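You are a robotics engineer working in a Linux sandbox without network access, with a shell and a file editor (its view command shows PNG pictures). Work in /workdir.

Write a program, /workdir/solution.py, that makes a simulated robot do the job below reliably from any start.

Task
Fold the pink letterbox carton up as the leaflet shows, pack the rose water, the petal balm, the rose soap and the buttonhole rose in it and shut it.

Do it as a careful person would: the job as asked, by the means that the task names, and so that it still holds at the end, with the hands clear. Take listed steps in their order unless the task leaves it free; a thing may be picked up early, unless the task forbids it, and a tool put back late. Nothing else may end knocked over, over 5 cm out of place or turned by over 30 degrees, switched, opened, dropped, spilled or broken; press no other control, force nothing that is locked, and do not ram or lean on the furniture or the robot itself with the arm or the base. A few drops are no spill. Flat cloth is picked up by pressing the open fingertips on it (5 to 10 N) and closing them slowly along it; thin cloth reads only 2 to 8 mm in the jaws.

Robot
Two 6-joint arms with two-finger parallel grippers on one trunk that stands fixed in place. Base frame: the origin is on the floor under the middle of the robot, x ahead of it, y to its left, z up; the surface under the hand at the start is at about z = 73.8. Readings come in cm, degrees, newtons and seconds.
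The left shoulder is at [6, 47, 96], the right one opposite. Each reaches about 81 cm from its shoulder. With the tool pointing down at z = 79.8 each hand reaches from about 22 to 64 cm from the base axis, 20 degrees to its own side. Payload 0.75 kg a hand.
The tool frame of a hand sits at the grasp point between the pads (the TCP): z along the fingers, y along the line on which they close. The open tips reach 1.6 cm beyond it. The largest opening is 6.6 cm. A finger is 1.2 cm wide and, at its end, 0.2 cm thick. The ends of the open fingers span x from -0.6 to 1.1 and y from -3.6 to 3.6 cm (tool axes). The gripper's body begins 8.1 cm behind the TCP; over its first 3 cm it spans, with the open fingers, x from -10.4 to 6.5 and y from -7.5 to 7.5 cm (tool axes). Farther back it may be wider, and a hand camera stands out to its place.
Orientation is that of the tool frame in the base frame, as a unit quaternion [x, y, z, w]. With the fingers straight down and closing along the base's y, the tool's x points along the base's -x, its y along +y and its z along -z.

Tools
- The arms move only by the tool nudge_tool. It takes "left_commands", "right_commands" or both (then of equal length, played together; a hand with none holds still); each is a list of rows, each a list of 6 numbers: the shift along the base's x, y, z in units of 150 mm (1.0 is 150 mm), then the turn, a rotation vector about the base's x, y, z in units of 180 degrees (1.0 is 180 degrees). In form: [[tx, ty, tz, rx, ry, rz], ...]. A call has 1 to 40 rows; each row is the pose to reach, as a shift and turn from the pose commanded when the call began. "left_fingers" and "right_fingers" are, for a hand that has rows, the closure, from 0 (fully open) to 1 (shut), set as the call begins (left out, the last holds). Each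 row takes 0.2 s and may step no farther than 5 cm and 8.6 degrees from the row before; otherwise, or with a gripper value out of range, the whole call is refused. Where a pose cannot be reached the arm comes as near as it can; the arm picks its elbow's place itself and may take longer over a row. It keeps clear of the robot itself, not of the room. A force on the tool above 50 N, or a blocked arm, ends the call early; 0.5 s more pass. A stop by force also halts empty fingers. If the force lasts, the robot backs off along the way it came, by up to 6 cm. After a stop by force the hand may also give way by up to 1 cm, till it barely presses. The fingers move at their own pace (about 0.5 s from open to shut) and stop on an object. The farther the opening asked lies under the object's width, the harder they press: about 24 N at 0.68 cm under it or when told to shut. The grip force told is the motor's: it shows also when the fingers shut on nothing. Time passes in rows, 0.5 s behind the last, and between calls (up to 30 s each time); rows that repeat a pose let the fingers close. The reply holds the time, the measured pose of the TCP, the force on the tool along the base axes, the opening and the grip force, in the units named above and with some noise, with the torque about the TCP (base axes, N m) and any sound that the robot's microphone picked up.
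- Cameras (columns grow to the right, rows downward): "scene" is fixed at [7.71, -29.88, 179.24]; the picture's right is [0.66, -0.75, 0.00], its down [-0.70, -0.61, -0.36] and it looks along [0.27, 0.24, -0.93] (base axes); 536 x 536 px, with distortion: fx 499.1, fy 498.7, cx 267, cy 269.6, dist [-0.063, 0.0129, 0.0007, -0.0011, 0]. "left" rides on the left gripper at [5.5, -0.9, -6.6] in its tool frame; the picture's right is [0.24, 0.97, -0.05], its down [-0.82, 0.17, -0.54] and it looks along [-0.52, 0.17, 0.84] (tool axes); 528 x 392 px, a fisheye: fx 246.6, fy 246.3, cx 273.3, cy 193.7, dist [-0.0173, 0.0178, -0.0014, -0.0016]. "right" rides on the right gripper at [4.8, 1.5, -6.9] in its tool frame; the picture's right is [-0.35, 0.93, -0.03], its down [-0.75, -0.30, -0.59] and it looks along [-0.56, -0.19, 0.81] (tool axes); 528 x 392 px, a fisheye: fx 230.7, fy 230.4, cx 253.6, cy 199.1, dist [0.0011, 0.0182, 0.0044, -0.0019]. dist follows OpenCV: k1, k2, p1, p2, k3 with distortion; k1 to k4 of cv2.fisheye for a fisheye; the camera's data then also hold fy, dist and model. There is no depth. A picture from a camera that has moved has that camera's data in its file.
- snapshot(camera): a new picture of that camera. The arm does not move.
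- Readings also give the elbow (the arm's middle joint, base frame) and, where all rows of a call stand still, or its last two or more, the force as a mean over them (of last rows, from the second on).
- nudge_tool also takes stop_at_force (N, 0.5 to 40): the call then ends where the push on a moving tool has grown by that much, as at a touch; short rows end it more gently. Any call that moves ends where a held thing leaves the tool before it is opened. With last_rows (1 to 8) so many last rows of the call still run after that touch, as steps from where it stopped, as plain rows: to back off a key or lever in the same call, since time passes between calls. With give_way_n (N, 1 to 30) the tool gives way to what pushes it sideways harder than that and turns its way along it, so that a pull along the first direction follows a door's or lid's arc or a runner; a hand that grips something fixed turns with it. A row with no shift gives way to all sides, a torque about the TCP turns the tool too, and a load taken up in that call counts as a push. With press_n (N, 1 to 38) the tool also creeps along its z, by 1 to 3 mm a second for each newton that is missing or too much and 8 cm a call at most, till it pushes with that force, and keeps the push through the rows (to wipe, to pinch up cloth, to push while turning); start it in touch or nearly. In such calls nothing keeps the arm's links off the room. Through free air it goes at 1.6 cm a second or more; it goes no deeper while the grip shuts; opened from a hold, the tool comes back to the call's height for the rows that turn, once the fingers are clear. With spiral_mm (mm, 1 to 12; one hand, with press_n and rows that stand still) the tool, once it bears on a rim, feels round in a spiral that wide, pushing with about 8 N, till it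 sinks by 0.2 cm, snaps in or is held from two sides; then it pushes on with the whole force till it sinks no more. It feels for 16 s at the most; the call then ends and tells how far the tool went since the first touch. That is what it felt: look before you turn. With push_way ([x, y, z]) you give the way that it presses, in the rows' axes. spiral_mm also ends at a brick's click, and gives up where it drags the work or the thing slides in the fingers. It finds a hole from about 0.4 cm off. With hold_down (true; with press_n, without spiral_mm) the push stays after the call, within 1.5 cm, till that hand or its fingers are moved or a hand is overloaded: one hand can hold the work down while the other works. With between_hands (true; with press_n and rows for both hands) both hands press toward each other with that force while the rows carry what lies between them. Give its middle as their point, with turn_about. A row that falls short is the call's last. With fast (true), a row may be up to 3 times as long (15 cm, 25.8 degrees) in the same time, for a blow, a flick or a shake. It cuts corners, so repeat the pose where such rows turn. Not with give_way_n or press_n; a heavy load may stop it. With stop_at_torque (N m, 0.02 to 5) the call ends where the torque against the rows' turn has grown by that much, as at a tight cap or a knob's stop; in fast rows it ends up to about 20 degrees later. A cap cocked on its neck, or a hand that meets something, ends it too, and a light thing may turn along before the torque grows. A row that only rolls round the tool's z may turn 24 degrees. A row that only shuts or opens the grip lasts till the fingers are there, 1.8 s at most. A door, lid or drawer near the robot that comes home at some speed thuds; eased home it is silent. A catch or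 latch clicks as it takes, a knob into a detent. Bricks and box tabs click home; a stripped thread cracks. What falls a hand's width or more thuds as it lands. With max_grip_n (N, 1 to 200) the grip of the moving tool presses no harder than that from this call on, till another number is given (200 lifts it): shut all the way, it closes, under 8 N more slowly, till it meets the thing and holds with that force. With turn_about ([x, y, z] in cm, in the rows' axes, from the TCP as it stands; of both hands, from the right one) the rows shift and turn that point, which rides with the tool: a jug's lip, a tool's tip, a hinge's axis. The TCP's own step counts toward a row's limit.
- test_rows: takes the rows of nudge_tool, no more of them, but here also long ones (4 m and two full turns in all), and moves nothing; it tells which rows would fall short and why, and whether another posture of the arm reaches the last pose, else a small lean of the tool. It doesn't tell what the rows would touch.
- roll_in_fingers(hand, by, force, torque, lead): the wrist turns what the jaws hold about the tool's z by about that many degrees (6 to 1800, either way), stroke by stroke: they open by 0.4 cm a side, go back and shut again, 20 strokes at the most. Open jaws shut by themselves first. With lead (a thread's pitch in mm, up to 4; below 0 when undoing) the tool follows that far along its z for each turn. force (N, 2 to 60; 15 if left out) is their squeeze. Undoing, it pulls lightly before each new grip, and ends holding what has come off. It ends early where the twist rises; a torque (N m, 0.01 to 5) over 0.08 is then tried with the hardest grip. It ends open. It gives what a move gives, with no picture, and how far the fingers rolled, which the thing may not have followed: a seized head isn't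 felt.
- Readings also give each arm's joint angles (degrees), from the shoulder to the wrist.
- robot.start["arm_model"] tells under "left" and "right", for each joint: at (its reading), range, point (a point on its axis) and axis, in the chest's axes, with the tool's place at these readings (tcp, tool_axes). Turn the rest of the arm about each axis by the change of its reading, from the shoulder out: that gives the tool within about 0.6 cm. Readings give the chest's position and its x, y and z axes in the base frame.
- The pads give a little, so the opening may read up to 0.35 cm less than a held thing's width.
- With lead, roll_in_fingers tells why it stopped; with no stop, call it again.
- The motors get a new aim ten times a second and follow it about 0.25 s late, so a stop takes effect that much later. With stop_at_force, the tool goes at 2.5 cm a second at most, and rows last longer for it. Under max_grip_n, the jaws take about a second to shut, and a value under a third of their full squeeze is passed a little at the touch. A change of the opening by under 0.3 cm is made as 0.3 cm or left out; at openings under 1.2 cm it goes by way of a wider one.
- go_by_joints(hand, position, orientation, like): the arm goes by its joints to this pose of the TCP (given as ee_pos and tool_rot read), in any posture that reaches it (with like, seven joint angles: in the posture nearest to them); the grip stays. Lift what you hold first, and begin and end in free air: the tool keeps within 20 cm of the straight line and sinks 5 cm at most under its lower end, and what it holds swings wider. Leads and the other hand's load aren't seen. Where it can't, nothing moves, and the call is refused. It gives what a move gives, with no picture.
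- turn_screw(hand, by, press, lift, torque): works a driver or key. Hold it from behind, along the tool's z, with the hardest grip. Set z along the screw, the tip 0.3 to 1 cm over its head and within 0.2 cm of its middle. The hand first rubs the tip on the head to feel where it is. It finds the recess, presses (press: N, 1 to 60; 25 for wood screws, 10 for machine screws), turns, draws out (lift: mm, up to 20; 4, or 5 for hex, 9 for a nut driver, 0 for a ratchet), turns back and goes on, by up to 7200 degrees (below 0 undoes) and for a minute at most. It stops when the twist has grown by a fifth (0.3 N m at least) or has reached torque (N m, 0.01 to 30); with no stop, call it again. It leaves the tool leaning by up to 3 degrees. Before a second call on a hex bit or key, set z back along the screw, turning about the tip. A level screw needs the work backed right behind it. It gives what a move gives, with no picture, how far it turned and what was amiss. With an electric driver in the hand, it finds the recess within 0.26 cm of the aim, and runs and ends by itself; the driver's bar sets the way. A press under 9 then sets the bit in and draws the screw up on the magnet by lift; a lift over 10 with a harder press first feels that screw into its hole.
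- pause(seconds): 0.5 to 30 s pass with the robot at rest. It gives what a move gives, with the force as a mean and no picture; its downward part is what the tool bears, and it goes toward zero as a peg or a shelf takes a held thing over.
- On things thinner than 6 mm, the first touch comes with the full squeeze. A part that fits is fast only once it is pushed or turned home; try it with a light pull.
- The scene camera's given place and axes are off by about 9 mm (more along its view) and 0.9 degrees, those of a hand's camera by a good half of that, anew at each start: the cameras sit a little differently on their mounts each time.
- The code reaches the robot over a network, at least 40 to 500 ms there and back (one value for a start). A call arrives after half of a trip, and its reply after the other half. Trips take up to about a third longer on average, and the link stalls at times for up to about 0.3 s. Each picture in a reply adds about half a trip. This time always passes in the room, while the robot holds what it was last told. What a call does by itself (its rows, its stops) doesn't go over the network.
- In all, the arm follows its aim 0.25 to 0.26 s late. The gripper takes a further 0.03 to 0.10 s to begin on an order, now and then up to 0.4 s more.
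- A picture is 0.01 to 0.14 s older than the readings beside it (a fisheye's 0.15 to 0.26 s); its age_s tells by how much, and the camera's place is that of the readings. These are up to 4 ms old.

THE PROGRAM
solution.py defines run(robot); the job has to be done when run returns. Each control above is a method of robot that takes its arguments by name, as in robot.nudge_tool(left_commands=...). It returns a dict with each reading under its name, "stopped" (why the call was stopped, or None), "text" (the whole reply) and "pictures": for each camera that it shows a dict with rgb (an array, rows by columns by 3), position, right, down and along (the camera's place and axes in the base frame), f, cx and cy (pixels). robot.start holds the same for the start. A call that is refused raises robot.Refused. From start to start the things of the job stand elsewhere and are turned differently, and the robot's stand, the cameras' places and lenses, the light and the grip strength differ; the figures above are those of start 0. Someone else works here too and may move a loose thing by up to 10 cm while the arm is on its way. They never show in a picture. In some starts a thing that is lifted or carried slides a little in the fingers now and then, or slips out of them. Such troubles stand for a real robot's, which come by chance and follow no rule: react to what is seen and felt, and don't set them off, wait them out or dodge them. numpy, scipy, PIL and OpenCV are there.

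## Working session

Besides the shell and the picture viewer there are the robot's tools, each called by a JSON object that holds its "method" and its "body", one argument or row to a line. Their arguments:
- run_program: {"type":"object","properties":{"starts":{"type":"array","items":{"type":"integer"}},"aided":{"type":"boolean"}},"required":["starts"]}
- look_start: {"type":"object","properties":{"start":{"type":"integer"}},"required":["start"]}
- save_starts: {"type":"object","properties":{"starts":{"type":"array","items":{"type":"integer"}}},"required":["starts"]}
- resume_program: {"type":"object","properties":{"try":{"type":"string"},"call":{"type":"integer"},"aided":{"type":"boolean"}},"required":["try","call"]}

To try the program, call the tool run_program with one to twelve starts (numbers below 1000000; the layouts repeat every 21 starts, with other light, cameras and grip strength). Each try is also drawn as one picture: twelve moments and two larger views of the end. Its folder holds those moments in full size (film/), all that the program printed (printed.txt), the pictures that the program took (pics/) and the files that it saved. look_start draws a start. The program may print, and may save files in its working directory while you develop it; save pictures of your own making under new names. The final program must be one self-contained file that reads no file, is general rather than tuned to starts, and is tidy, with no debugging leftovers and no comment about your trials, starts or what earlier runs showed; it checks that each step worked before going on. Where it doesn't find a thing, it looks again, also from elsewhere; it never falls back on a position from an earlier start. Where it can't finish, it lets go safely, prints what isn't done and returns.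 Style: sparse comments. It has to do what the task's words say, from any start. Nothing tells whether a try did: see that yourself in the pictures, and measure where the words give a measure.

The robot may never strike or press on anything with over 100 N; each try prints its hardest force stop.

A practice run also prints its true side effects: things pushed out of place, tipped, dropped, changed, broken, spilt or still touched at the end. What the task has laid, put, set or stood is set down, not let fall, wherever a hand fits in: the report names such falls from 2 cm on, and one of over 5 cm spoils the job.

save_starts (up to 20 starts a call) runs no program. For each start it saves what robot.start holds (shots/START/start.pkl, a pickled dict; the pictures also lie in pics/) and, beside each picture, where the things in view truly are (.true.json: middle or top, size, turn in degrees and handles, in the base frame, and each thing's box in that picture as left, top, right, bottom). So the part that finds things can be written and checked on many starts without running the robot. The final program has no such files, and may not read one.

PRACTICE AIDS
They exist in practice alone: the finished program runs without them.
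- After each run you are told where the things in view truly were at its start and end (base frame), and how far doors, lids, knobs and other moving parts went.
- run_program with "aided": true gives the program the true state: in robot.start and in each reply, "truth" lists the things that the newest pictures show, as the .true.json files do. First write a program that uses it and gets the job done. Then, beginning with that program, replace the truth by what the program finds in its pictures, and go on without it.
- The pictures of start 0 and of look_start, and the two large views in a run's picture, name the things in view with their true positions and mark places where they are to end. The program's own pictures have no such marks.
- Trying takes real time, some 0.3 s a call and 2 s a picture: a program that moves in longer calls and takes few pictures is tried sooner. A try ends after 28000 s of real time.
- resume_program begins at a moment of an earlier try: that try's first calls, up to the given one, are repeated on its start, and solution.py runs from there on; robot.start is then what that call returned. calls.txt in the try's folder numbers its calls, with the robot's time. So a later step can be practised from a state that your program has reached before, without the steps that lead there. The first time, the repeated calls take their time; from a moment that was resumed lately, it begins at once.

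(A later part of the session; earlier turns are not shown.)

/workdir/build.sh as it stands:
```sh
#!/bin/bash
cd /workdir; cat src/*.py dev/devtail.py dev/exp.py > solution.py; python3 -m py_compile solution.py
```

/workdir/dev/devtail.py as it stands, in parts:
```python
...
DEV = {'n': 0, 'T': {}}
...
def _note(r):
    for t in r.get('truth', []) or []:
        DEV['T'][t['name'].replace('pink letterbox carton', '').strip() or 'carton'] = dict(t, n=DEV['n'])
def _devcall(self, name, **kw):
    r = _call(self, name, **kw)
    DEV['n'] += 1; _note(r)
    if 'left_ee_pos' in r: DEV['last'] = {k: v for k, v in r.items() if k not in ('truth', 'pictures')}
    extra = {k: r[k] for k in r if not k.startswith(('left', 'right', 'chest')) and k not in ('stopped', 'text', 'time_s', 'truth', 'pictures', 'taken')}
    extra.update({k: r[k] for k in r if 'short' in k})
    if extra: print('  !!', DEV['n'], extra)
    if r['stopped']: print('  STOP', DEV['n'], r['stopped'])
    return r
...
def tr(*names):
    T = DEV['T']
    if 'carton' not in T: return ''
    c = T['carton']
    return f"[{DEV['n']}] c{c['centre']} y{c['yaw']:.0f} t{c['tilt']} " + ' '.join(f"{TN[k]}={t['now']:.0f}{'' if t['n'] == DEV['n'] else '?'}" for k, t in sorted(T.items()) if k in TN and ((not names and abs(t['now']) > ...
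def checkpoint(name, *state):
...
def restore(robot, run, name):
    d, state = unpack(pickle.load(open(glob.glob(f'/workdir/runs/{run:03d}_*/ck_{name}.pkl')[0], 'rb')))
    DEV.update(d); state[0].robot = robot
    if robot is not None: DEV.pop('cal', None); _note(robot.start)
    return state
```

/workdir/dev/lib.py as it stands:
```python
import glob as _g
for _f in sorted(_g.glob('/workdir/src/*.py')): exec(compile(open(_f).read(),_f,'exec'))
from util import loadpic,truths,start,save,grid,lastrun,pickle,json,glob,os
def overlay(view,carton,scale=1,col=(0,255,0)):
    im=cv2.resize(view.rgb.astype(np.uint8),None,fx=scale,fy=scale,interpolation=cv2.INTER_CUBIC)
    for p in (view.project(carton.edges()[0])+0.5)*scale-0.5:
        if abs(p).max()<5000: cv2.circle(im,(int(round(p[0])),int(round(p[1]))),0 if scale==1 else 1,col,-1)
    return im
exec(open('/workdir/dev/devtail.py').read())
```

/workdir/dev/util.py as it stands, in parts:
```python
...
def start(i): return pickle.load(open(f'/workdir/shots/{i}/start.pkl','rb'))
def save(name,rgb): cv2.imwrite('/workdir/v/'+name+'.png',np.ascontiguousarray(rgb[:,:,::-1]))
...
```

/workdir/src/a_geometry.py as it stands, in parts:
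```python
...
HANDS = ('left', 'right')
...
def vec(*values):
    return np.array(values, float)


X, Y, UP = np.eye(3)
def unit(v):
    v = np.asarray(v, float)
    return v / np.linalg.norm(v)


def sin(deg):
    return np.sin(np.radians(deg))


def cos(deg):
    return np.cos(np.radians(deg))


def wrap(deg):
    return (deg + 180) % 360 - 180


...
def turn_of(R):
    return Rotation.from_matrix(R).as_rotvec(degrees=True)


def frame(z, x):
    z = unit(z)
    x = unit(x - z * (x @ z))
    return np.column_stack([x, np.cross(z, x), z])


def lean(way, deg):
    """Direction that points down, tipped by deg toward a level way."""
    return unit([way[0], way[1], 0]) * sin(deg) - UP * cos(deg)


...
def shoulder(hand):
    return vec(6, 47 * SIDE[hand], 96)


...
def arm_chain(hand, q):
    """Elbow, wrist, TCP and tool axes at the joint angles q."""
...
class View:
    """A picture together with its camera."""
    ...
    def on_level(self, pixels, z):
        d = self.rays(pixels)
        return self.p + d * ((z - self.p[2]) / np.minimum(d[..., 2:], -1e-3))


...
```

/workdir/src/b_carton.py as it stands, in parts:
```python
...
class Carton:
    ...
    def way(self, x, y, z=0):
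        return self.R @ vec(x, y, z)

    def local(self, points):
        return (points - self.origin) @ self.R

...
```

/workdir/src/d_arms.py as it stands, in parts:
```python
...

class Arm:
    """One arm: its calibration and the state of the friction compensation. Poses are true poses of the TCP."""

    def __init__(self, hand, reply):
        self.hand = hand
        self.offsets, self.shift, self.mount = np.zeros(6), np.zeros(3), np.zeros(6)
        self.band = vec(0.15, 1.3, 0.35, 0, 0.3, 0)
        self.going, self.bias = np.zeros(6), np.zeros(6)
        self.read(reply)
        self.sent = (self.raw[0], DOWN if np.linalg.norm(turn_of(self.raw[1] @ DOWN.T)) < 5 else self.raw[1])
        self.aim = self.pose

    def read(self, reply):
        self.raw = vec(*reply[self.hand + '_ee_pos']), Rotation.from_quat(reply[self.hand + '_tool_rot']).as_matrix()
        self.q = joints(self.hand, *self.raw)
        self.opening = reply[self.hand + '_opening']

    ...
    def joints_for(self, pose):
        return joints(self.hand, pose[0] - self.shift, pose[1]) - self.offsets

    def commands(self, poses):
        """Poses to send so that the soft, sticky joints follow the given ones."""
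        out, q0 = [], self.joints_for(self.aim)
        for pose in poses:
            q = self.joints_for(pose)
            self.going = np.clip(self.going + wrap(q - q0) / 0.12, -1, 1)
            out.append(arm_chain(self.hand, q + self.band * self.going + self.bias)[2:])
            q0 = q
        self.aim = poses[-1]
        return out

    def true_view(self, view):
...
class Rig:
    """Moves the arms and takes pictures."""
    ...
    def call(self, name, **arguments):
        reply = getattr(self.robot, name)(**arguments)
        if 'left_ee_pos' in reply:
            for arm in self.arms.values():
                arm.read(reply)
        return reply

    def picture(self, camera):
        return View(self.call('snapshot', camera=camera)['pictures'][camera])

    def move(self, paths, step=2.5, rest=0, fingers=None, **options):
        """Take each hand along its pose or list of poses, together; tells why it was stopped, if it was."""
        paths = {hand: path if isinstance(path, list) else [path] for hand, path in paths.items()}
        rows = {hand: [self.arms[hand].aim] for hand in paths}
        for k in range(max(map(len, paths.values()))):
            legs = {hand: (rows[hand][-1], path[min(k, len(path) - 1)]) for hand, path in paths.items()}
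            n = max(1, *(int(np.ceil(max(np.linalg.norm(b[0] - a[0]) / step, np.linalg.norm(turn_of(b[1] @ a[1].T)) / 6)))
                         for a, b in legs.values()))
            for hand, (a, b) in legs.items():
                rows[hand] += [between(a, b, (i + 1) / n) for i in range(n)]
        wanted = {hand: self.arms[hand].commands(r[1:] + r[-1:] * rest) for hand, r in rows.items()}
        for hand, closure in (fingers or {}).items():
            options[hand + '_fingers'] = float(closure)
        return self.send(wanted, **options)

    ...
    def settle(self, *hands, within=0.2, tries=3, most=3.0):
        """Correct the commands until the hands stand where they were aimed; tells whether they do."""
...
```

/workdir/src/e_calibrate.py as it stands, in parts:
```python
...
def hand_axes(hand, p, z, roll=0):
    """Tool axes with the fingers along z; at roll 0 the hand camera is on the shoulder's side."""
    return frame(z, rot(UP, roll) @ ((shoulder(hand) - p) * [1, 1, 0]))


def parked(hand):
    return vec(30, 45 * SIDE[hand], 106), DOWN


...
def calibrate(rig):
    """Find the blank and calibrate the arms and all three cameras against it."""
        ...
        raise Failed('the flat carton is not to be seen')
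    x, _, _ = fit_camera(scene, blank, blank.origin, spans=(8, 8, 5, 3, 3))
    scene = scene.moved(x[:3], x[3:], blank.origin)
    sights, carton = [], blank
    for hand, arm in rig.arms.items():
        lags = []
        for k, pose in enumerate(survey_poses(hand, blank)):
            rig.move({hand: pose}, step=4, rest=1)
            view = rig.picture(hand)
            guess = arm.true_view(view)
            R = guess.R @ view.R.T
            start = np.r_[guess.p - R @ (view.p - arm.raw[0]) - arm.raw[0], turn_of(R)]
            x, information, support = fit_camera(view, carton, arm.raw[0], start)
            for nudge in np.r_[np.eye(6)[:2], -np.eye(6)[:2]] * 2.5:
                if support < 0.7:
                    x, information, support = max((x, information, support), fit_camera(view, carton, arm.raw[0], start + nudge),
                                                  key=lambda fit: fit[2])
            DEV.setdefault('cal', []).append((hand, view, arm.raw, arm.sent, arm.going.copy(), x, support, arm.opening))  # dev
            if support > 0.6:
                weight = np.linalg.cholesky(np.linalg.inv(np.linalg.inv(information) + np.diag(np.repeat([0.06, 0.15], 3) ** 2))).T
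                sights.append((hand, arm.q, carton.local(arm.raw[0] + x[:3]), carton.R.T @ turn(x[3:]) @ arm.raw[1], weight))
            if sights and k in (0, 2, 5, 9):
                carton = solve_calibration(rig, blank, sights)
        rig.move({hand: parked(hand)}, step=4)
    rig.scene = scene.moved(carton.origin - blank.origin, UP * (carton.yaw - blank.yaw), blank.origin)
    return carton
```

View /workdir/v/a.png

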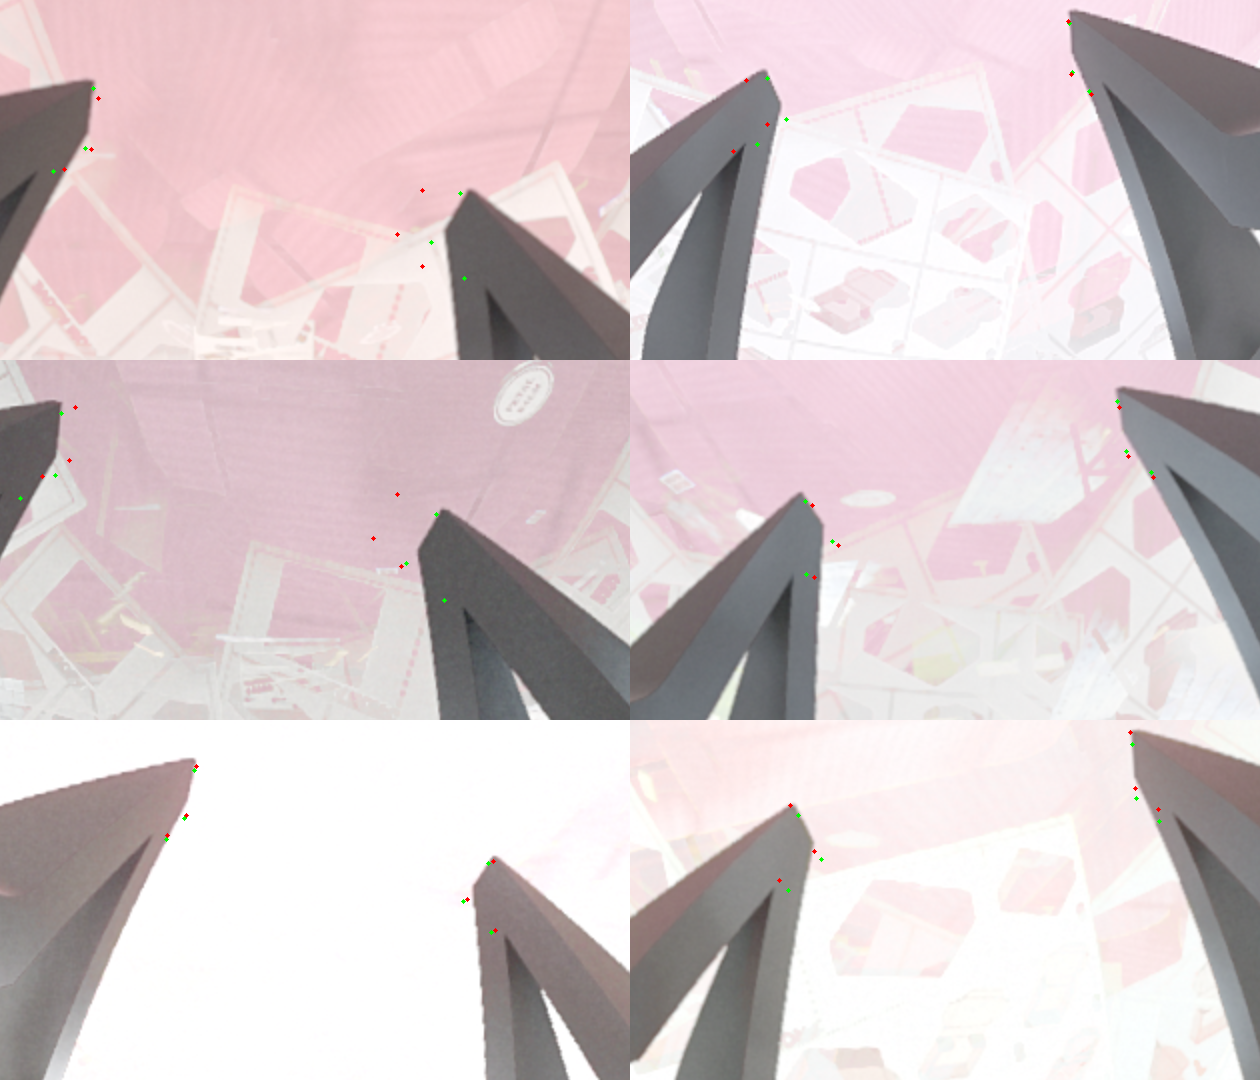

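```bash
cd /workdir && python3 - <<'EOF'
import sys,time; sys.path.insert(0,'/workdir/dev')
from lib import *
L=pickle.load(open('runs/005_start14/fr.pkl','rb'))
q0={'left':vec(-35,35,80,0,45,0),'right':vec(35,25,95,20,35,-90)}
def jac(h,q):
    p,R=arm_chain(h,q)[2:]; J=[]
    for e in np.eye(6):
        p2,R2=arm_chain(h,q+e*0.01)[2:]; J.append(np.r_[(p2-p)/100,np.radians(turn_of(R2@R.T))]/np.radians(0.01))
    return np.array(J).T
for h in HANDS:
    E=np.array([l[2][h][0]-l[1] for l in L]); T=np.array([jac(h,q0[h]+l[2][h][0]).T@np.r_[l[2][h][1],l[2][h][2]] for l in L])
    for j in range(6):
        k=np.polyfit(E[:,j],T[:,j],1); print(h,j,'Nm/deg',k.round(3),'Nm/rad',round(k[0]*57.3),'corr',np.corrcoef(E[:,j],T[:,j])[0,1].round(2),'sd',E[:,j].std().round(2),T[:,j].std().round(2))
EOF
```

```text
left 0 Nm/deg [ 0.95 -0.5 ] Nm/rad 54 corr 0.33 sd 0.12 0.34
left 1 Nm/deg [0.91 0.24] Nm/rad 52 corr 0.62 sd 0.75 1.1
left 2 Nm/deg [ 3.06 -1.82] Nm/rad 175 corr 0.6 sd 0.31 1.56
left 3 Nm/deg [0.05 0.09] Nm/rad 3 corr 0.12 sd 0.23 0.1
left 4 Nm/deg [ 0.67 -0.06] Nm/rad 38 corr 0.2 sd 0.26 0.86
left 5 Nm/deg [ 0.02 -0.04] Nm/rad 1 corr 0.16 sd 0.25 0.04
right 0 Nm/deg [0.5  0.29] Nm/rad 29 corr 0.16 sd 0.12 0.37
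right 1 Nm/deg [ 1.12 -0.52] Nm/rad 64 corr 0.73 sd 0.72 1.1
right 2 Nm/deg [4.08 3.13] Nm/rad 234 corr 0.79 sd 0.3 1.56
right 3 Nm/deg [ 0.18 -0.17] Nm/rad 10 corr 0.37 sd 0.29 0.14
right 4 Nm/deg [ 0.92 -2.12] Nm/rad 53 corr 0.28 sd 0.24 0.79
right 5 Nm/deg [0.02 0.02] Nm/rad 1 corr 0.12 sd 0.32 0.05
```

```bash
cd /workdir && python3 - <<'EOF'
import sys,time; sys.path.insert(0,'/workdir/dev')
from lib import *
for s,px in ((14,[(100,402),(400,358)]),(3,[(333,151),(330,330),(483,155)]),(2,[(60,424),(400,361)]),(0,[(150,284),(320,436)]),(11,[(497,166),(488,400)]),(18,[(458,167),(260,480)])):
    v=View(start(s)['pictures']['scene']); print(s,v.on_level(np.array(px,float),83.3)[:,:2].round(1).tolist())
im=start(11)['pictures']['scene']['rgb']; im=(255*(im/255.)**0.6).astype(np.uint8)
im2=start(3)['pictures']['scene']['rgb']; im2=(255*(im2/255.)**0.6).astype(np.uint8)
save('a',np.hstack([cv2.resize(im[0:300,300:536],None,fx=3,fy=3,interpolation=cv2.INTER_CUBIC),cv2.resize(im2[0:300,180:380],None,fx=3,fy=3,interpolation=cv2.INTER_CUBIC)]))
EOF
```

```text
14 [[21.7, 35.5], [18.6, -31.4]]
3 [[18.7, -70.2], [18.5, -4.5], [-24.2, -71.8]]
2 [[14.7, 32.3], [16.6, -34.9]]
0 [[17.9, 10.8], [17.6, -34.2]]
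11 [[17.2, -62.7], [15.8, 24.2]]
18 [[14.9, -63.4], [19.8, 39.2]]
```

View /workdir/v/a.png

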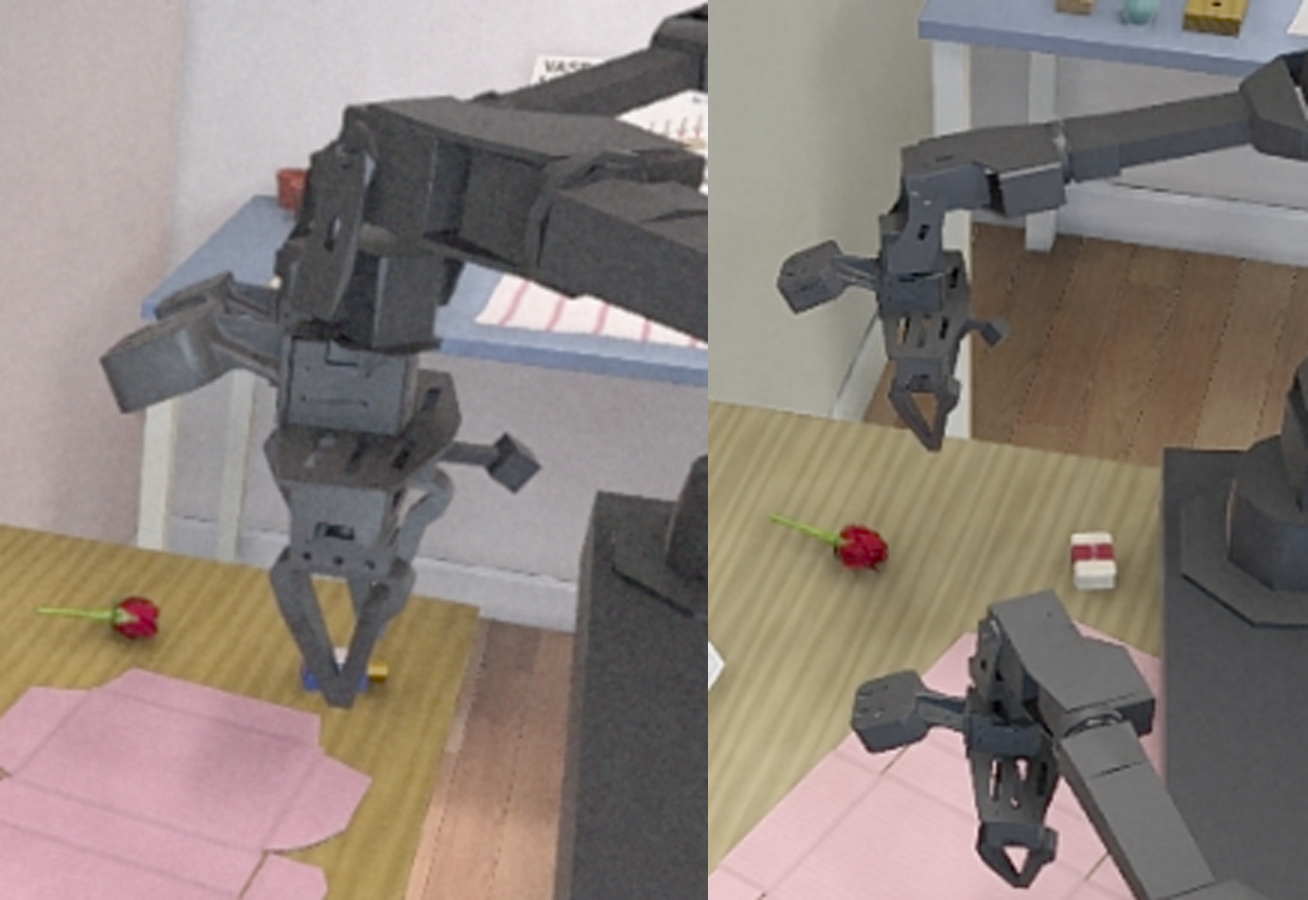

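```bash
cd /workdir
python3 - <<'EOF'
import re
s=open('src/d_arms.py').read()
s=s.replace('''class Arm:''','''STIFFNESS = vec(60, 70, 230, 10, 37, 10)
TIP = vec(0.27, 0, 1.6)


def tip_at(point, R, side=0.0):
    """TCP pose that puts the fingertips' middle, or a point that far to its side, on a point."""
    return point - R @ (TIP + side * Y), R


class Arm:''',1)
s=s.replace("self.band = vec(0.15, 1.3, 0.35, 0, 0.3, 0)","self.band = vec(0.16, 1.25, 0.45, 0.15, 0.25, 0.35)\n        self.force = np.zeros(3)")
s=s.replace('''    def commands(self, poses):
        """Poses to send so that the soft, sticky joints follow the given ones."""
        out, q0 = [], self.joints_for(self.aim)
        for pose in poses:
            q = self.joints_for(pose)
            self.going = np.clip(self.going + wrap(q - q0) / 0.12, -1, 1)
            out.append(arm_chain(self.hand, q + self.band * self.going + self.bias)[2:])
            q0 = q
        self.aim = poses[-1]
        return out
''','''    def give(self, q, force):
        """How far the joints yield when the fingertips push with a force."""
        at = arm_chain(self.hand, q)[2]
        levers = np.array([arm_chain(self.hand, q + 0.1 * e)[2] - at for e in np.eye(6)]) / np.radians(0.1) / 100
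        return np.degrees(levers @ force / STIFFNESS)

    def commands(self, poses, force):
        """Poses to send so that the soft, sticky joints follow the given ones and end pushing with the force."""
        out, q0 = [], self.joints_for(self.aim)
        for k, pose in enumerate(poses):
            q = self.joints_for(pose)
            self.going = np.clip(self.going + wrap(q - q0) / 0.12, -1, 1)
            push = self.force + (force - self.force) * min(1, (k + 1) / min(3, len(poses)))
            lead = self.band * self.going + self.bias + (self.give(q, push) if push.any() else 0)
            out.append(arm_chain(self.hand, q + lead)[2:])
            q0 = q
        self.aim, self.force = poses[-1], force
        return out

    def tip(self, side=0.0):
        p, R = self.pose
        return p + R @ (TIP + side * Y)
''')
s=s.replace("def move(self, paths, step=2.5, rest=0, fingers=None, **options):","def move(self, paths, step=2.5, rest=0, fingers=None, forces=None, **options):")
s=s.replace("wanted = {hand: self.arms[hand].commands(r[1:] + r[-1:] * rest) for hand, r in rows.items()}","""wanted = {hand: self.arms[hand].commands(r[1:] + r[-1:] * rest, (forces or {}).get(hand, np.zeros(3)))
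                  for hand, r in rows.items()}""")
open('src/d_arms.py','w').write(s)
s=open('src/e_calibrate.py').read()
s=s.replace('''            view = rig.picture(hand)
''','''            lags.append(arm.raw[0] - arm_chain(hand, arm.joints_for(pose))[2])
            view = rig.picture(hand)
''')
s=s.replace('''        rig.move({hand: parked(hand)}, step=4)
''','''        arm.sent = arm.sent[0] + np.mean(lags, 0), arm.sent[1]
        rig.move({hand: parked(hand)}, step=4)
''')
open('src/e_calibrate.py','w').write(s)
EOF
cat >> dev/devtail.py <<'EOF'
def st(rig, c, h, *names):
    a = rig.arms[h]
    print(f"{h[0]} tip{c.local(a.tip()).round(1)} e{((a.pose[0] - a.aim[0]) @ c.R).round(1)} F{(vec(*DEV['last'][h + '_ft_force']) @ c.R).round(0)} o{a.opening}", tr(*names))
EOF
cat > dev/exp.py <<'EOF'
def run(robot):
    _note(robot.start)
    rig=Rig(robot)
    import io,contextlib
    with contextlib.redirect_stdout(io.StringIO()) as f: c=calibrate(rig)
    rig.picture('scene')
    checkpoint('cal',rig,c)
    L,Rr='left','right'
    p=c.at(-2,7,0.3); R=hand_axes(Rr,p,lean(p-shoulder(Rr),35))
    p2=c.at(17,-2,0); z=unit(-UP+0.35*c.way(-1,0)+0.3*c.way(0,1)); R2=frame(z,c.way(0,-1))
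    rig.move({Rr:[tip_at(p+12*UP,R),tip_at(p+3*UP,R)],L:[tip_at(p2+12*UP,R2),tip_at(p2+3*UP,R2)]},fingers={L:1,Rr:1})
    st(rig,c,Rr); st(rig,c,L)
    rig.move({Rr:tip_at(p+1*UP,R),L:tip_at(p2+1*UP,R2)},step=0.5)
    st(rig,c,Rr); st(rig,c,L)
    rig.settle(L,Rr)
    st(rig,c,Rr); st(rig,c,L)
    rig.move({Rr:tip_at(p,R),L:tip_at(p2,R2)},step=0.3,forces={Rr:-10*UP,L:-1*UP})
    st(rig,c,Rr); st(rig,c,L)
    rig.move({L:tip_at(c.at(15.6,-2,0),R2)},step=0.3,forces={L:-1*UP+c.way(-3,0)})
    st(rig,c,L)
    for a,r in ((10,5.3),(20,5.2),(30,5),(45,4.5),(60,4.2),(75,4.2),(90,4.2)):
        rig.move({L:tip_at(c.at(10.15+r*cos(a)+0.4*sin(a),-2,r*sin(a)),R2)},step=0.4,forces={L:c.way(-2,0)})
        st(rig,c,L)
    rig.move({L:tip_at(c.at(17,-2,5),R2)},step=1)
    st(rig,c,L)
    for k in range(3):
        rig.call('pause',seconds=5); print(tr())
    rig.picture('scene'); print(tr())
EOF
./build.sh
```

```text
(no output)
```

{"method": "run_program", "body": {
  "starts": [14],
  "aided": true
}}

```text
start 14: the program ran to its end; ended at 116 s after 64 calls; force stops 0; side effects: giftbox is still touched; picture: runs/007_start14/film.png
truly, at the start (base frame, cm): pink letterbox carton middle [42.5, 0.4, 74.3], turned -178.0 degrees; rose water middle [43.6, 39.8, 75.5], turned 146.0 degrees; pink letterbox carton inside top [42.5, 0.3, 74.5], turned -178.0 degrees; petal balm middle [62.7, 25.8, 75.4], turned -16.0 degrees; rose soap middle [39.6, -45.1, 75.3], turned 66.0 degrees; buttonhole rose middle [39.2, -37.1, 76.2], turned 78.0 degrees; pink letterbox carton right front ear middle [29.3, 10.7, 74.3], turned to -0.0 degrees (shut 90.0, open 0.0); pink letterbox carton front wall middle [42.1, 11.2, 74.3], turned to -0.0 degrees (shut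 90.0, open 0.0); pink letterbox carton wall top middle [42.0, 14.2, 74.3], turned to -0.0 degrees (shut 90.0, open 0.0); pink letterbox carton right side middle [29.7, 0.0, 74.3], turned to 0.0 degrees (shut 90.0, open 0.0); pink letterbox carton inner wall middle [41.9, 17.2, 74.3], turned to -0.0 degrees (shut 90.0, open 0.0); pink letterbox carton right back ear middle [30.1, -10.8, 74.3], turned to 0.0 degrees (shut 90.0, open 0.0); pink letterbox carton right lid wing middle [31.5, -21.4, 74.3], turned to 0.0 degrees (shut 90.0, open 0.0); pink letterbox carton back wall middle [42.9, -10.4, 74.3], turned to -0.0 degrees (shut 90.0, open 0.0); pink letterbox carton lid middle [43.2, -20.7, 74.3], turned to 0.0 degrees (shut 90.0, open 0.0); pink letterbox carton left front ear middle [54.9, 11.6, 74.3], turned to -0.0 degrees (shut 90.0, open 0.0)
truly, at the end (base frame, cm): pink letterbox carton middle [42.5, 0.5, 74.3], turned -178.0 degrees; rose water middle [43.6, 39.8, 75.5], turned 146.0 degrees; pink letterbox carton inside top [42.5, 0.3, 74.5], turned -178.0 degrees; petal balm middle [62.7, 25.8, 75.4], turned -16.0 degrees; rose soap middle [39.6, -45.1, 75.3], turned 66.0 degrees; buttonhole rose middle [39.2, -37.1, 76.2], turned 78.0 degrees; pink letterbox carton back wall middle [42.9, -10.4, 74.3], turned to 0.0 degrees (shut 90.0, open 0.0); pink letterbox carton right side middle [29.7, 0.0, 74.3], turned to 0.0 degrees (shut 90.0, open 0.0); pink letterbox carton left back ear middle [55.7, -9.8, 74.3], turned to 0.0 degrees (shut 90.0, open 0.0); pink letterbox carton lid middle [43.2, -20.7, 74.3], turned to -0.0 degrees (shut 90.0, open 0.0); pink letterbox carton left side middle [55.3, 0.9, 74.3], turned to 0.0 degrees (shut 90.0,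 open 0.0); pink letterbox carton right front ear middle [29.3, 10.8, 74.3], turned to -0.0 degrees (shut 90.0, open 0.0); pink letterbox carton right back ear middle [30.1, -10.7, 74.3], turned to 0.0 degrees (shut 90.0, open 0.0); pink letterbox carton left lid wing middle [55.0, -20.6, 74.3], turned to 0.0 degrees (shut 90.0, open 0.0); pink letterbox carton front wall middle [42.1, 11.3, 74.3], turned to -0.0 degrees (shut 90.0, open 0.0); pink letterbox carton right lid wing middle [31.5, -21.4, 74.3], turned to -0.0 degrees (shut 90.0, open 0.0)
truly, parts that move: pink letterbox carton right front ear turns from 90 (shut) to 0 (open) degrees: -0 at the start, -0 to -0 on the way, -0 at the end; pink letterbox carton front wall turns from 90 (shut) to 0 (open) degrees: -0 at the start, -0 to -0 on the way, -0 at the end; pink letterbox carton wall top turns from 90 (shut) to 0 (open) degrees: -0 at the start, -0 to -0 on the way, -0 at the end; pink letterbox carton right side turns from 90 (shut) to 0 (open) degrees: 0 at the start, 0 to 0 on the way, 0 at the end; pink letterbox carton inner wall turns from 90 (shut) to 0 (open) degrees: -0 at the start, -0 to -0 on the way, -0 at the end; pink letterbox carton right back ear turns from 90 (shut) to 0 (open) degrees: 0 at the start, 0 to 0 on the way, 0 at the end; pink letterbox carton right lid wing turns from 90 (shut) to 0 (open) degrees: 0 at the start, 0 to 0 on the way, -0 at the end; pink letterbox carton back wall turns from 90 (shut) to 0 (open) degrees: -0 at the start, -0 to -0 on the way, 0 at the end
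CHECKPOINT cal call 45
r tip[-1.8  7.3  3.1] e[ 0.2  0.2 -0.2] F[-2. -2.  3.] o0.0 [46] c[42.5, 0.4, 74.3] y-178 t0 
l tip[17.1 -2.3  5.5] e[ 0.  -0.2  2.5] F[-0.  2.  4.] o0.0 [46] c[42.5, 0.4, 74.3] y-178 t0 
r tip[-1.7  7.3  0.9] e[ 0.3  0.3 -0.4] F[7. 7. 4.] o0.0 [47] c[42.5, 0.4, 74.3] y-178 t0 
l tip[17.1 -2.3  3.5] e[ 0.1 -0.2  2.5] F[-0.  2.  4.] o0.0 [47] c[42.5, 0.4, 74.3] y-178 t0 
r tip[-2.1  6.9  1.4] e[-0.1 -0.   0.1] F[-7. -5. -6.] o0.0 [50] c[42.5, 0.4, 74.3] y-178 t0 
l tip[17.1 -2.   3.2] e[ 0.  -0.   2.2] F[-2.  8.  6.] o0.0 [50] c[42.5, 0.4, 74.3] y-178 t0 
r tip[-1.8  7.1  0.7] e[0.2 0.1 0.4] F[ 3.  3. 13.] o0.0 [51] c[42.5, 0.4, 74.3] y-178 t0 
l tip[17.1 -2.1  3.2] e[ 0.  -0.   3.2] F[-4.  7.  6.] o0.0 [51] c[42.5, 0.4, 74.3] y-178 t0 
l tip[14.5 -2.8  3.2] e[-1.1 -0.7  3.2] F[ 3. -7.  2.] o0.0 [52] c[42.5, 0.4, 74.3] y-178 t0 
l tip[14.2 -2.2  4.5] e[-1.3 -0.2  3.6] F[ 0. -2. -5.] o0.0 [53] c[42.5, 0.4, 74.3] y-178 t0 
l tip[14.  -2.1  5.3] e[-1.1 -0.   3.6] F[-0. -0. -6.] o0.0 [54] c[42.5, 0.4, 74.3] y-178 t0 
l tip[13.5 -2.   6.1] e[-1.2  0.1  3.6] F[ 1. -0. -6.] o0.0 [55] c[42.5, 0.4, 74.3] y-178 t0 
l tip[12.3 -2.1  6.6] e[-1.3 -0.1  3.4] F[ 1. -1. -5.] o0.0 [56] c[42.5, 0.4, 74.3] y-178 t0 
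l tip[11.2 -1.9  7.3] e[-1.4  0.1  3.6] F[-1. -2. -5.] o0.0 [57] c[42.5, 0.4, 74.3] y-178 t0 
l tip[10.3 -1.8  7.8] e[-1.3  0.2  3.8] F[ 1. -2. -4.] o0.0 [58] c[42.5, 0.5, 74.3] y-178 t0 
l tip[ 9.3 -2.3  7.6] e[-1.3 -0.2  3.4] F[ 6. -8. -0.] o0.0 [59] c[42.5, 0.5, 74.3] y-178 t0 
l tip[16.5 -1.7  8.6] e[-0.5  0.4  3.6] F[-3.  8. -4.] o0.0 [60] c[42.5, 0.5, 74.3] y-178 t0 
[61] c[42.5, 0.5, 74.3] y-178 t0 
[62] c[42.5, 0.5, 74.3] y-178 t0 
[63] c[42.5, 0.5, 74.3] y-178 t0 
[64] c[42.5, 0.5, 74.3] y-178 t0
```

```bash
cd /workdir && python3 - <<'EOF'
s=open('dev/devtail.py').read()
s=s.replace("""    extra = {k: r[k] for k in r if not k.startswith(('left', 'right', 'chest')) and""","""    extra = {k: r[k] for k in r if not k.endswith(('ee_pos','tool_rot','ft_force','moment','opening','finger_force','joint angles','elbow',"tool's z of",'chest position','chest axes')) and 'mean' not in k and""")
open('dev/devtail.py','w').write(s)
EOF
cat > dev/exp.py <<'EOF'
def run(robot):
    rig,c=restore(robot,7,'cal')
    L,Rr='left','right'
    p=c.at(-2,7,0.3); R=hand_axes(Rr,p,lean(p-shoulder(Rr),35))
    p2=c.at(17,-2,0); z=unit(-UP+0.35*c.way(-1,0)+0.3*c.way(0,1)); R2=frame(z,c.way(0,-1))
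    rig.move({Rr:[tip_at(p+12*UP,R),tip_at(p+3*UP,R)]},fingers={Rr:1})
    st(rig,c,Rr)
    def test(h,poses):
        p0,R0=rig.arms[h].sent
        return robot.test_rows(**{h+'_commands':[np.r_[(p - p0) / 15, turn_of(R @ R0.T) / 180].tolist() for p, R in poses]})['text']
    print(test(L,[tip_at(p2+k*UP,R2) for k in (12,9,6,3,0)]))
    rig.move({L:[tip_at(p2+12*UP,R2)]},fingers={L:1})
    st(rig,c,L)
    for k in (9,6,4,3,2):
        rig.move({L:[tip_at(p2+k*UP,R2)]},step=1); st(rig,c,L)
    print(DEV['last']['text'])
    rig.picture('scene')
EOF
./build.sh
```

```text
(no output)
```

{"method": "resume_program", "body": {
  "try": "007_start14",
  "call": 45,
  "aided": true
}}

```text
start 14: the program ran to its end; ended at 92 s after 9 calls; force stops 0; side effects: none; picture: runs/008_start14/film.png
truly, at the start (base frame, cm): pink letterbox carton middle [42.5, 0.4, 74.3], turned -178.0 degrees; rose water middle [43.6, 39.8, 75.5], turned 146.0 degrees; pink letterbox carton inside top [42.5, 0.3, 74.5], turned -178.0 degrees; petal balm middle [62.7, 25.8, 75.4], turned -16.0 degrees; rose soap middle [39.6, -45.1, 75.3], turned 66.0 degrees; buttonhole rose middle [39.2, -37.1, 76.2], turned 78.0 degrees; pink letterbox carton right front ear middle [29.3, 10.7, 74.3], turned to -0.0 degrees (shut 90.0, open 0.0); pink letterbox carton front wall middle [42.1, 11.2, 74.3], turned to -0.0 degrees (shut 90.0, open 0.0); pink letterbox carton wall top middle [42.0, 14.2, 74.3], turned to -0.0 degrees (shut 90.0, open 0.0); pink letterbox carton right side middle [29.7, 0.0, 74.3], turned to 0.0 degrees (shut 90.0, open 0.0); pink letterbox carton inner wall middle [41.9, 17.2, 74.3], turned to -0.0 degrees (shut 90.0, open 0.0); pink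 letterbox carton right back ear middle [30.1, -10.8, 74.3], turned to 0.0 degrees (shut 90.0, open 0.0); pink letterbox carton right lid wing middle [31.5, -21.4, 74.3], turned to 0.0 degrees (shut 90.0, open 0.0); pink letterbox carton back wall middle [42.9, -10.4, 74.3], turned to -0.0 degrees (shut 90.0, open 0.0); pink letterbox carton lid middle [43.2, -20.7, 74.3], turned to 0.0 degrees (shut 90.0, open 0.0); pink letterbox carton left front ear middle [54.9, 11.6, 74.3], turned to -0.0 degrees (shut 90.0, open 0.0)
truly, at the end (base frame, cm): pink letterbox carton middle [42.5, 0.4, 74.3], turned -178.0 degrees; rose water middle [43.6, 39.8, 75.5], turned 146.0 degrees; pink letterbox carton inside top [42.5, 0.3, 74.5], turned -178.0 degrees; petal balm middle [62.7, 25.8, 75.4], turned -16.0 degrees; rose soap middle [39.6, -45.1, 75.3], turned 66.0 degrees; buttonhole rose middle [39.2, -37.1, 76.2], turned 78.0 degrees; pink letterbox carton back wall middle [42.9, -10.4, 74.3], turned to -0.0 degrees (shut 90.0, open 0.0); pink letterbox carton right side middle [29.7, 0.0, 74.3], turned to 0.0 degrees (shut 90.0, open 0.0); pink letterbox carton right front ear middle [29.3, 10.7, 74.3], turned to -0.0 degrees (shut 90.0, open 0.0); pink letterbox carton left back ear middle [55.6, -9.9, 74.3], turned to 0.0 degrees (shut 90.0, open 0.0); pink letterbox carton lid middle [43.2, -20.7, 74.3], turned to 0.0 degrees (shut 90.0, open 0.0); pink letterbox carton left side middle [55.3, 0.9, 74.3], turned to 0.0 degrees (shut 90.0, open 0.0); pink letterbox carton right back ear middle [30.1, -10.8, 74.3], turned to 0.0 degrees (shut 90.0, open 0.0); pink letterbox carton left lid wing middle [55.0, -20.6, 74.3], turned to 0.0 degrees (shut 90.0, open 0.0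); pink letterbox carton front wall middle [42.1, 11.2, 74.3], turned to -0.0 degrees (shut 90.0, open 0.0); pink letterbox carton right lid wing middle [31.5, -21.4, 74.3], turned to 0.0 degrees (shut 90.0, open 0.0)
truly, parts that move: pink letterbox carton right front ear turns from 90 (shut) to 0 (open) degrees: -0 at the start, -0 to -0 on the way, -0 at the end; pink letterbox carton front wall turns from 90 (shut) to 0 (open) degrees: -0 at the start, -0 to -0 on the way, -0 at the end; pink letterbox carton wall top turns from 90 (shut) to 0 (open) degrees: -0 at the start, -0 to -0 on the way, -0 at the end; pink letterbox carton right side turns from 90 (shut) to 0 (open) degrees: 0 at the start, 0 to 0 on the way, 0 at the end; pink letterbox carton inner wall turns from 90 (shut) to 0 (open) degrees: -0 at the start, -0 to -0 on the way, -0 at the end; pink letterbox carton right back ear turns from 90 (shut) to 0 (open) degrees: 0 at the start, 0 to 0 on the way, 0 at the end; pink letterbox carton right lid wing turns from 90 (shut) to 0 (open) degrees: 0 at the start, 0 to 0 on the way, 0 at the end; pink letterbox carton back wall turns from 90 (shut) to 0 (open) degrees: -0 at the start, -0 to -0 on the way, -0 at the end
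r tip[-1.7  7.1  3.1] e[ 0.3  0.1 -0.2] F[-2. -1.  4.] o0.0 [46] c[42.5, 0.4, 74.3] y-178 t0 
left hand would fall short: row 5 (row 5: the arm would meet the robot's body; short by 2.3 cm and 0.0 degrees; no clear posture reaches the last pose from here; it does with the tool turned by [1.0, 14.0, -4.0] degrees about the base axes)
l tip[17.  -2.1 12.4] e[-0.1 -0.   0.5] F[ 2. -8.  1.] o0.0 [47] c[42.5, 0.4, 74.3] y-178 t0 
l tip[17.  -2.1  9.5] e[-0.  -0.1  0.5] F[-1.  2.  4.] o0.0 [48] c[42.5, 0.4, 74.3] y-178 t0 
l tip[17.1 -2.2  6.5] e[ 0.1 -0.2  0.5] F[-1.  3.  4.] o0.0 [49] c[42.5, 0.4, 74.3] y-178 t0 
l tip[17.2 -2.3  4.6] e[ 0.2 -0.2  0.6] F[0. 2. 4.] o0.0 [50] c[42.5, 0.4, 74.3] y-178 t0 
l tip[17.  -2.4  3.5] e[-0.  -0.4  0.5] F[-0.  2.  3.] o0.0 [51] c[42.5, 0.4, 74.3] y-178 t0 
  !! 52 {'left hand out of reach, approached as far as the arm can': "row 1 (row 1: the arm would meet the robot's body; short by 0.8 cm and 0.0 degrees)"}
l tip[17.1 -2.4  3.3] e[ 0.  -0.3  1.3] F[ 1. -1.  4.] o0.0 [52] c[42.5, 0.4, 74.3] y-178 t0 
time_s: 91.6
left_ee_pos: [24.68, 2.57, 79.36]
left_tool_rot: [0.68, 0.707, 0.007, 0.196]
left_ft_force: [-0.6, 0.9, 4.3]
left_moment: [0.28, 0.15, -0.08]
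left_opening: 0.0
left_finger_force: 25.9
left_joint angles: [71.7, 30.0, 0.0, 104.9, -24.4, 27.4, 3.8]
left_elbow: [12.31, 27.88, 118.99]
left hand out of reach, approached as far as the arm can: row 1 (row 1: the arm would meet the robot's body; short by 0.8 cm and 0.0 degrees)
right_ee_pos: [44.25, -7.59, 78.16]
right_tool_rot: [-0.364, 0.892, 0.113, 0.244]
right_ft_force: [1.6, 1.5, 2.4]
right_moment: [-0.15, 0.1, 0.06]
right_opening: 0.0
right_finger_force: 25.1
right_joint angles: [45.6, 37.7, 0.0, 96.4, 3.1, 14.9, -1.7]
right_elbow: [22.1, -30.48, 116.11]
left joints allow a turn about the tool's z of: [0.0, -110.0]
chest position: [-0.0, -0.01, 96.0]
chest axes: [[1.0, 0.0, 0.0], [0.0, 1.0, 0.0], [0.0, 0.0, 1.0]]
```

```bash
cd /workdir && cat runs/008_start14/calls.txt | tail -3; cat > dev/exp.py <<'EOF'
def run(robot):
    rig,c=restore(robot,7,'cal')
    L,Rr='left','right'
    p=c.at(-2,7,0.3); R=hand_axes(Rr,p,lean(p-shoulder(Rr),28))
    p2=c.at(16.8,-2,0); z=unit(-UP+0.15*c.way(-1,0)+0.15*c.way(0,1)); R2=frame(z,c.way(0,-1))
    s=3.3*np.sign(R2[:,1]@c.way(1,0))
    T=lambda p:tip_at(p,R2,s)
    def show(): print('   ',c.local(rig.arms[L].tip(s)).round(1),end=' '); st(rig,c,L)
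    rig.move({Rr:[tip_at(p+12*UP,R),tip_at(p+3*UP,R)],L:[T(p2+12*UP),T(p2+3*UP)]},fingers={L:0,Rr:1})
    rig.move({Rr:tip_at(p+1*UP,R),L:T(p2+1*UP)},step=0.5)
    rig.settle(L,Rr)
    st(rig,c,Rr); show()
    rig.move({Rr:tip_at(p,R),L:T(p2)},step=0.3,forces={Rr:-10*UP,L:-1*UP})
    st(rig,c,Rr); show()
    checkpoint('down',rig,c)
    rig.move({L:T(c.at(15.5,-2,0))},step=0.3,forces={L:-1*UP+c.way(-3,0)})
    show(); rig.picture('left')
    for a,r in ((10,5.3),(20,5.2),(30,5),(45,4.5),(60,4.2),(75,4.2),(90,4.2)):
        rig.move({L:T(c.at(10.15+r*cos(a)+0.15*sin(a),-2,r*sin(a)))},step=0.4,forces={L:c.way(-3 if a<40 else -1,0)})
        show()
    rig.picture('left')
    rig.move({L:T(c.at(16,-2,6))},step=1)
    show()
    for k in range(2):
        rig.call('pause',seconds=5); print(tr())
    rig.picture('scene'); print(tr())
EOF
./build.sh
```

```text
52 90.8 s nudge_tool
53 91.6 s nudge_tool
54 91.7 s snapshot
```

{"method": "resume_program", "body": {
  "try": "007_start14",
  "call": 45,
  "aided": true
}}

```text
start 14: the program ran to its end; ended at 109 s after 18 calls; force stops 0; side effects: giftbox is still touched; picture: runs/009_start14/film.png
truly, at the start (base frame, cm): pink letterbox carton middle [42.5, 0.4, 74.3], turned -178.0 degrees; rose water middle [43.6, 39.8, 75.5], turned 146.0 degrees; pink letterbox carton inside top [42.5, 0.3, 74.5], turned -178.0 degrees; petal balm middle [62.7, 25.8, 75.4], turned -16.0 degrees; rose soap middle [39.6, -45.1, 75.3], turned 66.0 degrees; buttonhole rose middle [39.2, -37.1, 76.2], turned 78.0 degrees; pink letterbox carton right front ear middle [29.3, 10.7, 74.3], turned to -0.0 degrees (shut 90.0, open 0.0); pink letterbox carton front wall middle [42.1, 11.2, 74.3], turned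 to -0.0 degrees (shut 90.0, open 0.0); pink letterbox carton wall top middle [42.0, 14.2, 74.3], turned to -0.0 degrees (shut 90.0, open 0.0); pink letterbox carton right side middle [29.7, 0.0, 74.3], turned to 0.0 degrees (shut 90.0, open 0.0); pink letterbox carton inner wall middle [41.9, 17.2, 74.3], turned to -0.0 degrees (shut 90.0, open 0.0); pink letterbox carton right back ear middle [30.1, -10.8, 74.3], turned to 0.0 degrees (shut 90.0, open 0.0); pink letterbox carton right lid wing middle [31.5, -21.4, 74.3], turned to 0.0 degrees (shut 90.0, open 0.0); pink letterbox carton back wall middle [42.9, -10.4, 74.3], turned to -0.0 degrees (shut 90.0, open 0.0); pink letterbox carton lid middle [43.2, -20.7, 74.3], turned to 0.0 degrees (shut 90.0, open 0.0); pink letterbox carton left front ear middle [54.9, 11.6, 74.3], turned to -0.0 degrees (shut 90.0, open 0.0)
truly, at the end (base frame, cm): pink letterbox carton middle [42.9, 0.6, 74.3], turned -179.0 degrees; rose water middle [43.6, 39.8, 75.5], turned 146.0 degrees; pink letterbox carton inside top [42.9, 0.4, 74.5], turned -179.0 degrees; petal balm middle [62.7, 25.8, 75.4], turned -16.0 degrees; rose soap middle [39.6, -45.1, 75.3], turned 66.0 degrees; buttonhole rose middle [39.2, -37.1, 76.2], turned 78.0 degrees; pink letterbox carton back wall middle [43.2, -10.3, 74.3], turned to 0.0 degrees (shut 90.0, open 0.0); pink letterbox carton right side middle [30.1, 0.3, 74.3], turned to 0.0 degrees (shut 90.0, open 0.0); pink letterbox carton left back ear middle [55.9, -9.9, 74.3], turned to 0.0 degrees (shut 90.0, open 0.0); pink letterbox carton right front ear middle [29.9, 11.1, 74.3], turned to -0.0 degrees (shut 90.0, open 0.0); pink letterbox carton left side middle [55.7, 0.8, 74.3], turned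 to 0.0 degrees (shut 90.0, open 0.0); pink letterbox carton lid middle [43.4, -20.6, 74.3], turned to -0.0 degrees (shut 90.0, open 0.0); pink letterbox carton right back ear middle [30.4, -10.4, 74.3], turned to 0.0 degrees (shut 90.0, open 0.0); pink letterbox carton left lid wing middle [55.1, -20.6, 74.3], turned to -0.0 degrees (shut 90.0, open 0.0); pink letterbox carton front wall middle [42.7, 11.4, 74.3], turned to -0.0 degrees (shut 90.0, open 0.0); pink letterbox carton right lid wing middle [31.6, -21.1, 74.3], turned to -0.0 degrees (shut 90.0, open 0.0)
truly, parts that move: pink letterbox carton right front ear turns from 90 (shut) to 0 (open) degrees: -0 at the start, -0 to -0 on the way, -0 at the end; pink letterbox carton front wall turns from 90 (shut) to 0 (open) degrees: -0 at the start, -0 to -0 on the way, -0 at the end; pink letterbox carton wall top turns from 90 (shut) to 0 (open) degrees: -0 at the start, -0 to -0 on the way, -0 at the end; pink letterbox carton right side turns from 90 (shut) to 0 (open) degrees: 0 at the start, 0 to 4.2 on the way, 0 at the end; pink letterbox carton inner wall turns from 90 (shut) to 0 (open) degrees: -0 at the start, -0 to -0 on the way, -0 at the end; pink letterbox carton right back ear turns from 90 (shut) to 0 (open) degrees: 0 at the start, 0 to 0 on the way, 0 at the end; pink letterbox carton right lid wing turns from 90 (shut) to 0 (open) degrees: 0 at the start, 0 to 0 on the way, -0 at the end; pink letterbox carton back wall turns from 90 (shut) to 0 (open) degrees: -0 at the start, -0 to 0.1 on the way, 0 at the end
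r tip[-2.   7.   1.2] e[-0.  -0.  -0.1] F[-6. -5. -4.] o0.0 [48] c[42.5, 0.4, 74.3] y-178 t0 
    [16.9 -2.1  1. ] l tip[13.6 -2.1  1.5] e[ 0. -0.  0.] F[-1.  1.  4.] o6.6 [48] c[42.5, 0.4, 74.3] y-178 t0 
r tip[-2.   7.1  0.6] e[-0.   0.1  0.3] F[12. 11. 37.] o0.0 [49] c[42.5, 0.5, 74.3] y-178 t0 
    [17.  -2.3  0. ] l tip[13.7 -2.3  0.5] e[ 0.2 -0.3 -0. ] F[ 0. -2.  8.] o6.6 [49] c[42.5, 0.5, 74.3] y-178 t0 
CHECKPOINT down call 49
    [15.2 -2.4 -0. ] l tip[12.  -2.3  0.5] e[-0.3 -0.3  0. ] F[ 13. -11.   6.] o6.6 [50] c[42.6, 0.5, 74.3] y-178 t0 
    [14.9 -2.5  0.4] l tip[11.7 -2.4  0.9] e[-0.5 -0.4 -0.5] F[ 8. -4. -8.] o6.6 [52] c[42.9, 0.5, 74.3] y-179 t0 side+=4
    [13.4 -2.4  2.1] l tip[10.1 -2.3  2.6] e[-1.6 -0.3  0.4] F[ 1.  0. -5.] o6.6 [53] c[42.9, 0.5, 74.3] y-179 t0 
    [12.8 -2.4  2.7] l tip[ 9.6 -2.3  3.2] e[-1.7 -0.3  0.2] F[ 1. -1. -6.] o6.6 [54] c[42.9, 0.6, 74.3] y-179 t0 
    [12.7 -1.9  3.4] l tip[ 9.5 -1.9  4. ] e[-0.7  0.1  0.3] F[ 2. -2. -4.] o6.6 [55] c[42.9, 0.6, 74.3] y-179 t0 
    [11.7 -2.1  3.7] l tip[ 8.5 -2.1  4.2] e[-0.6 -0.1  0.1] F[ 4. -8.  2.] o6.6 [56] c[42.9, 0.6, 74.3] y-179 t0 
    [10.7 -2.2  4. ] l tip[ 7.4 -2.1  4.6] e[-0.7 -0.1  0. ] F[  5. -10.   2.] o6.6 [57] c[42.9, 0.6, 74.3] y-179 t0 
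    [ 9.6 -2.1  4.1] l tip[ 6.4 -2.1  4.6] e[-0.7 -0.1 -0.1] F[ 5. -8.  2.] o6.6 [58] c[42.9, 0.6, 74.3] y-179 t0 
    [15.8 -1.8  6. ] l tip[12.6 -1.8  6.5] e[-0.2  0.2 -0. ] F[-5. 10. -4.] o6.6 [60] c[42.9, 0.6, 74.3] y-179 t0 
[61] c[42.9, 0.6, 74.3] y-179 t0 
[62] c[42.9, 0.6, 74.3] y-179 t0 
[63] c[42.9, 0.6, 74.3] y-179 t0
```

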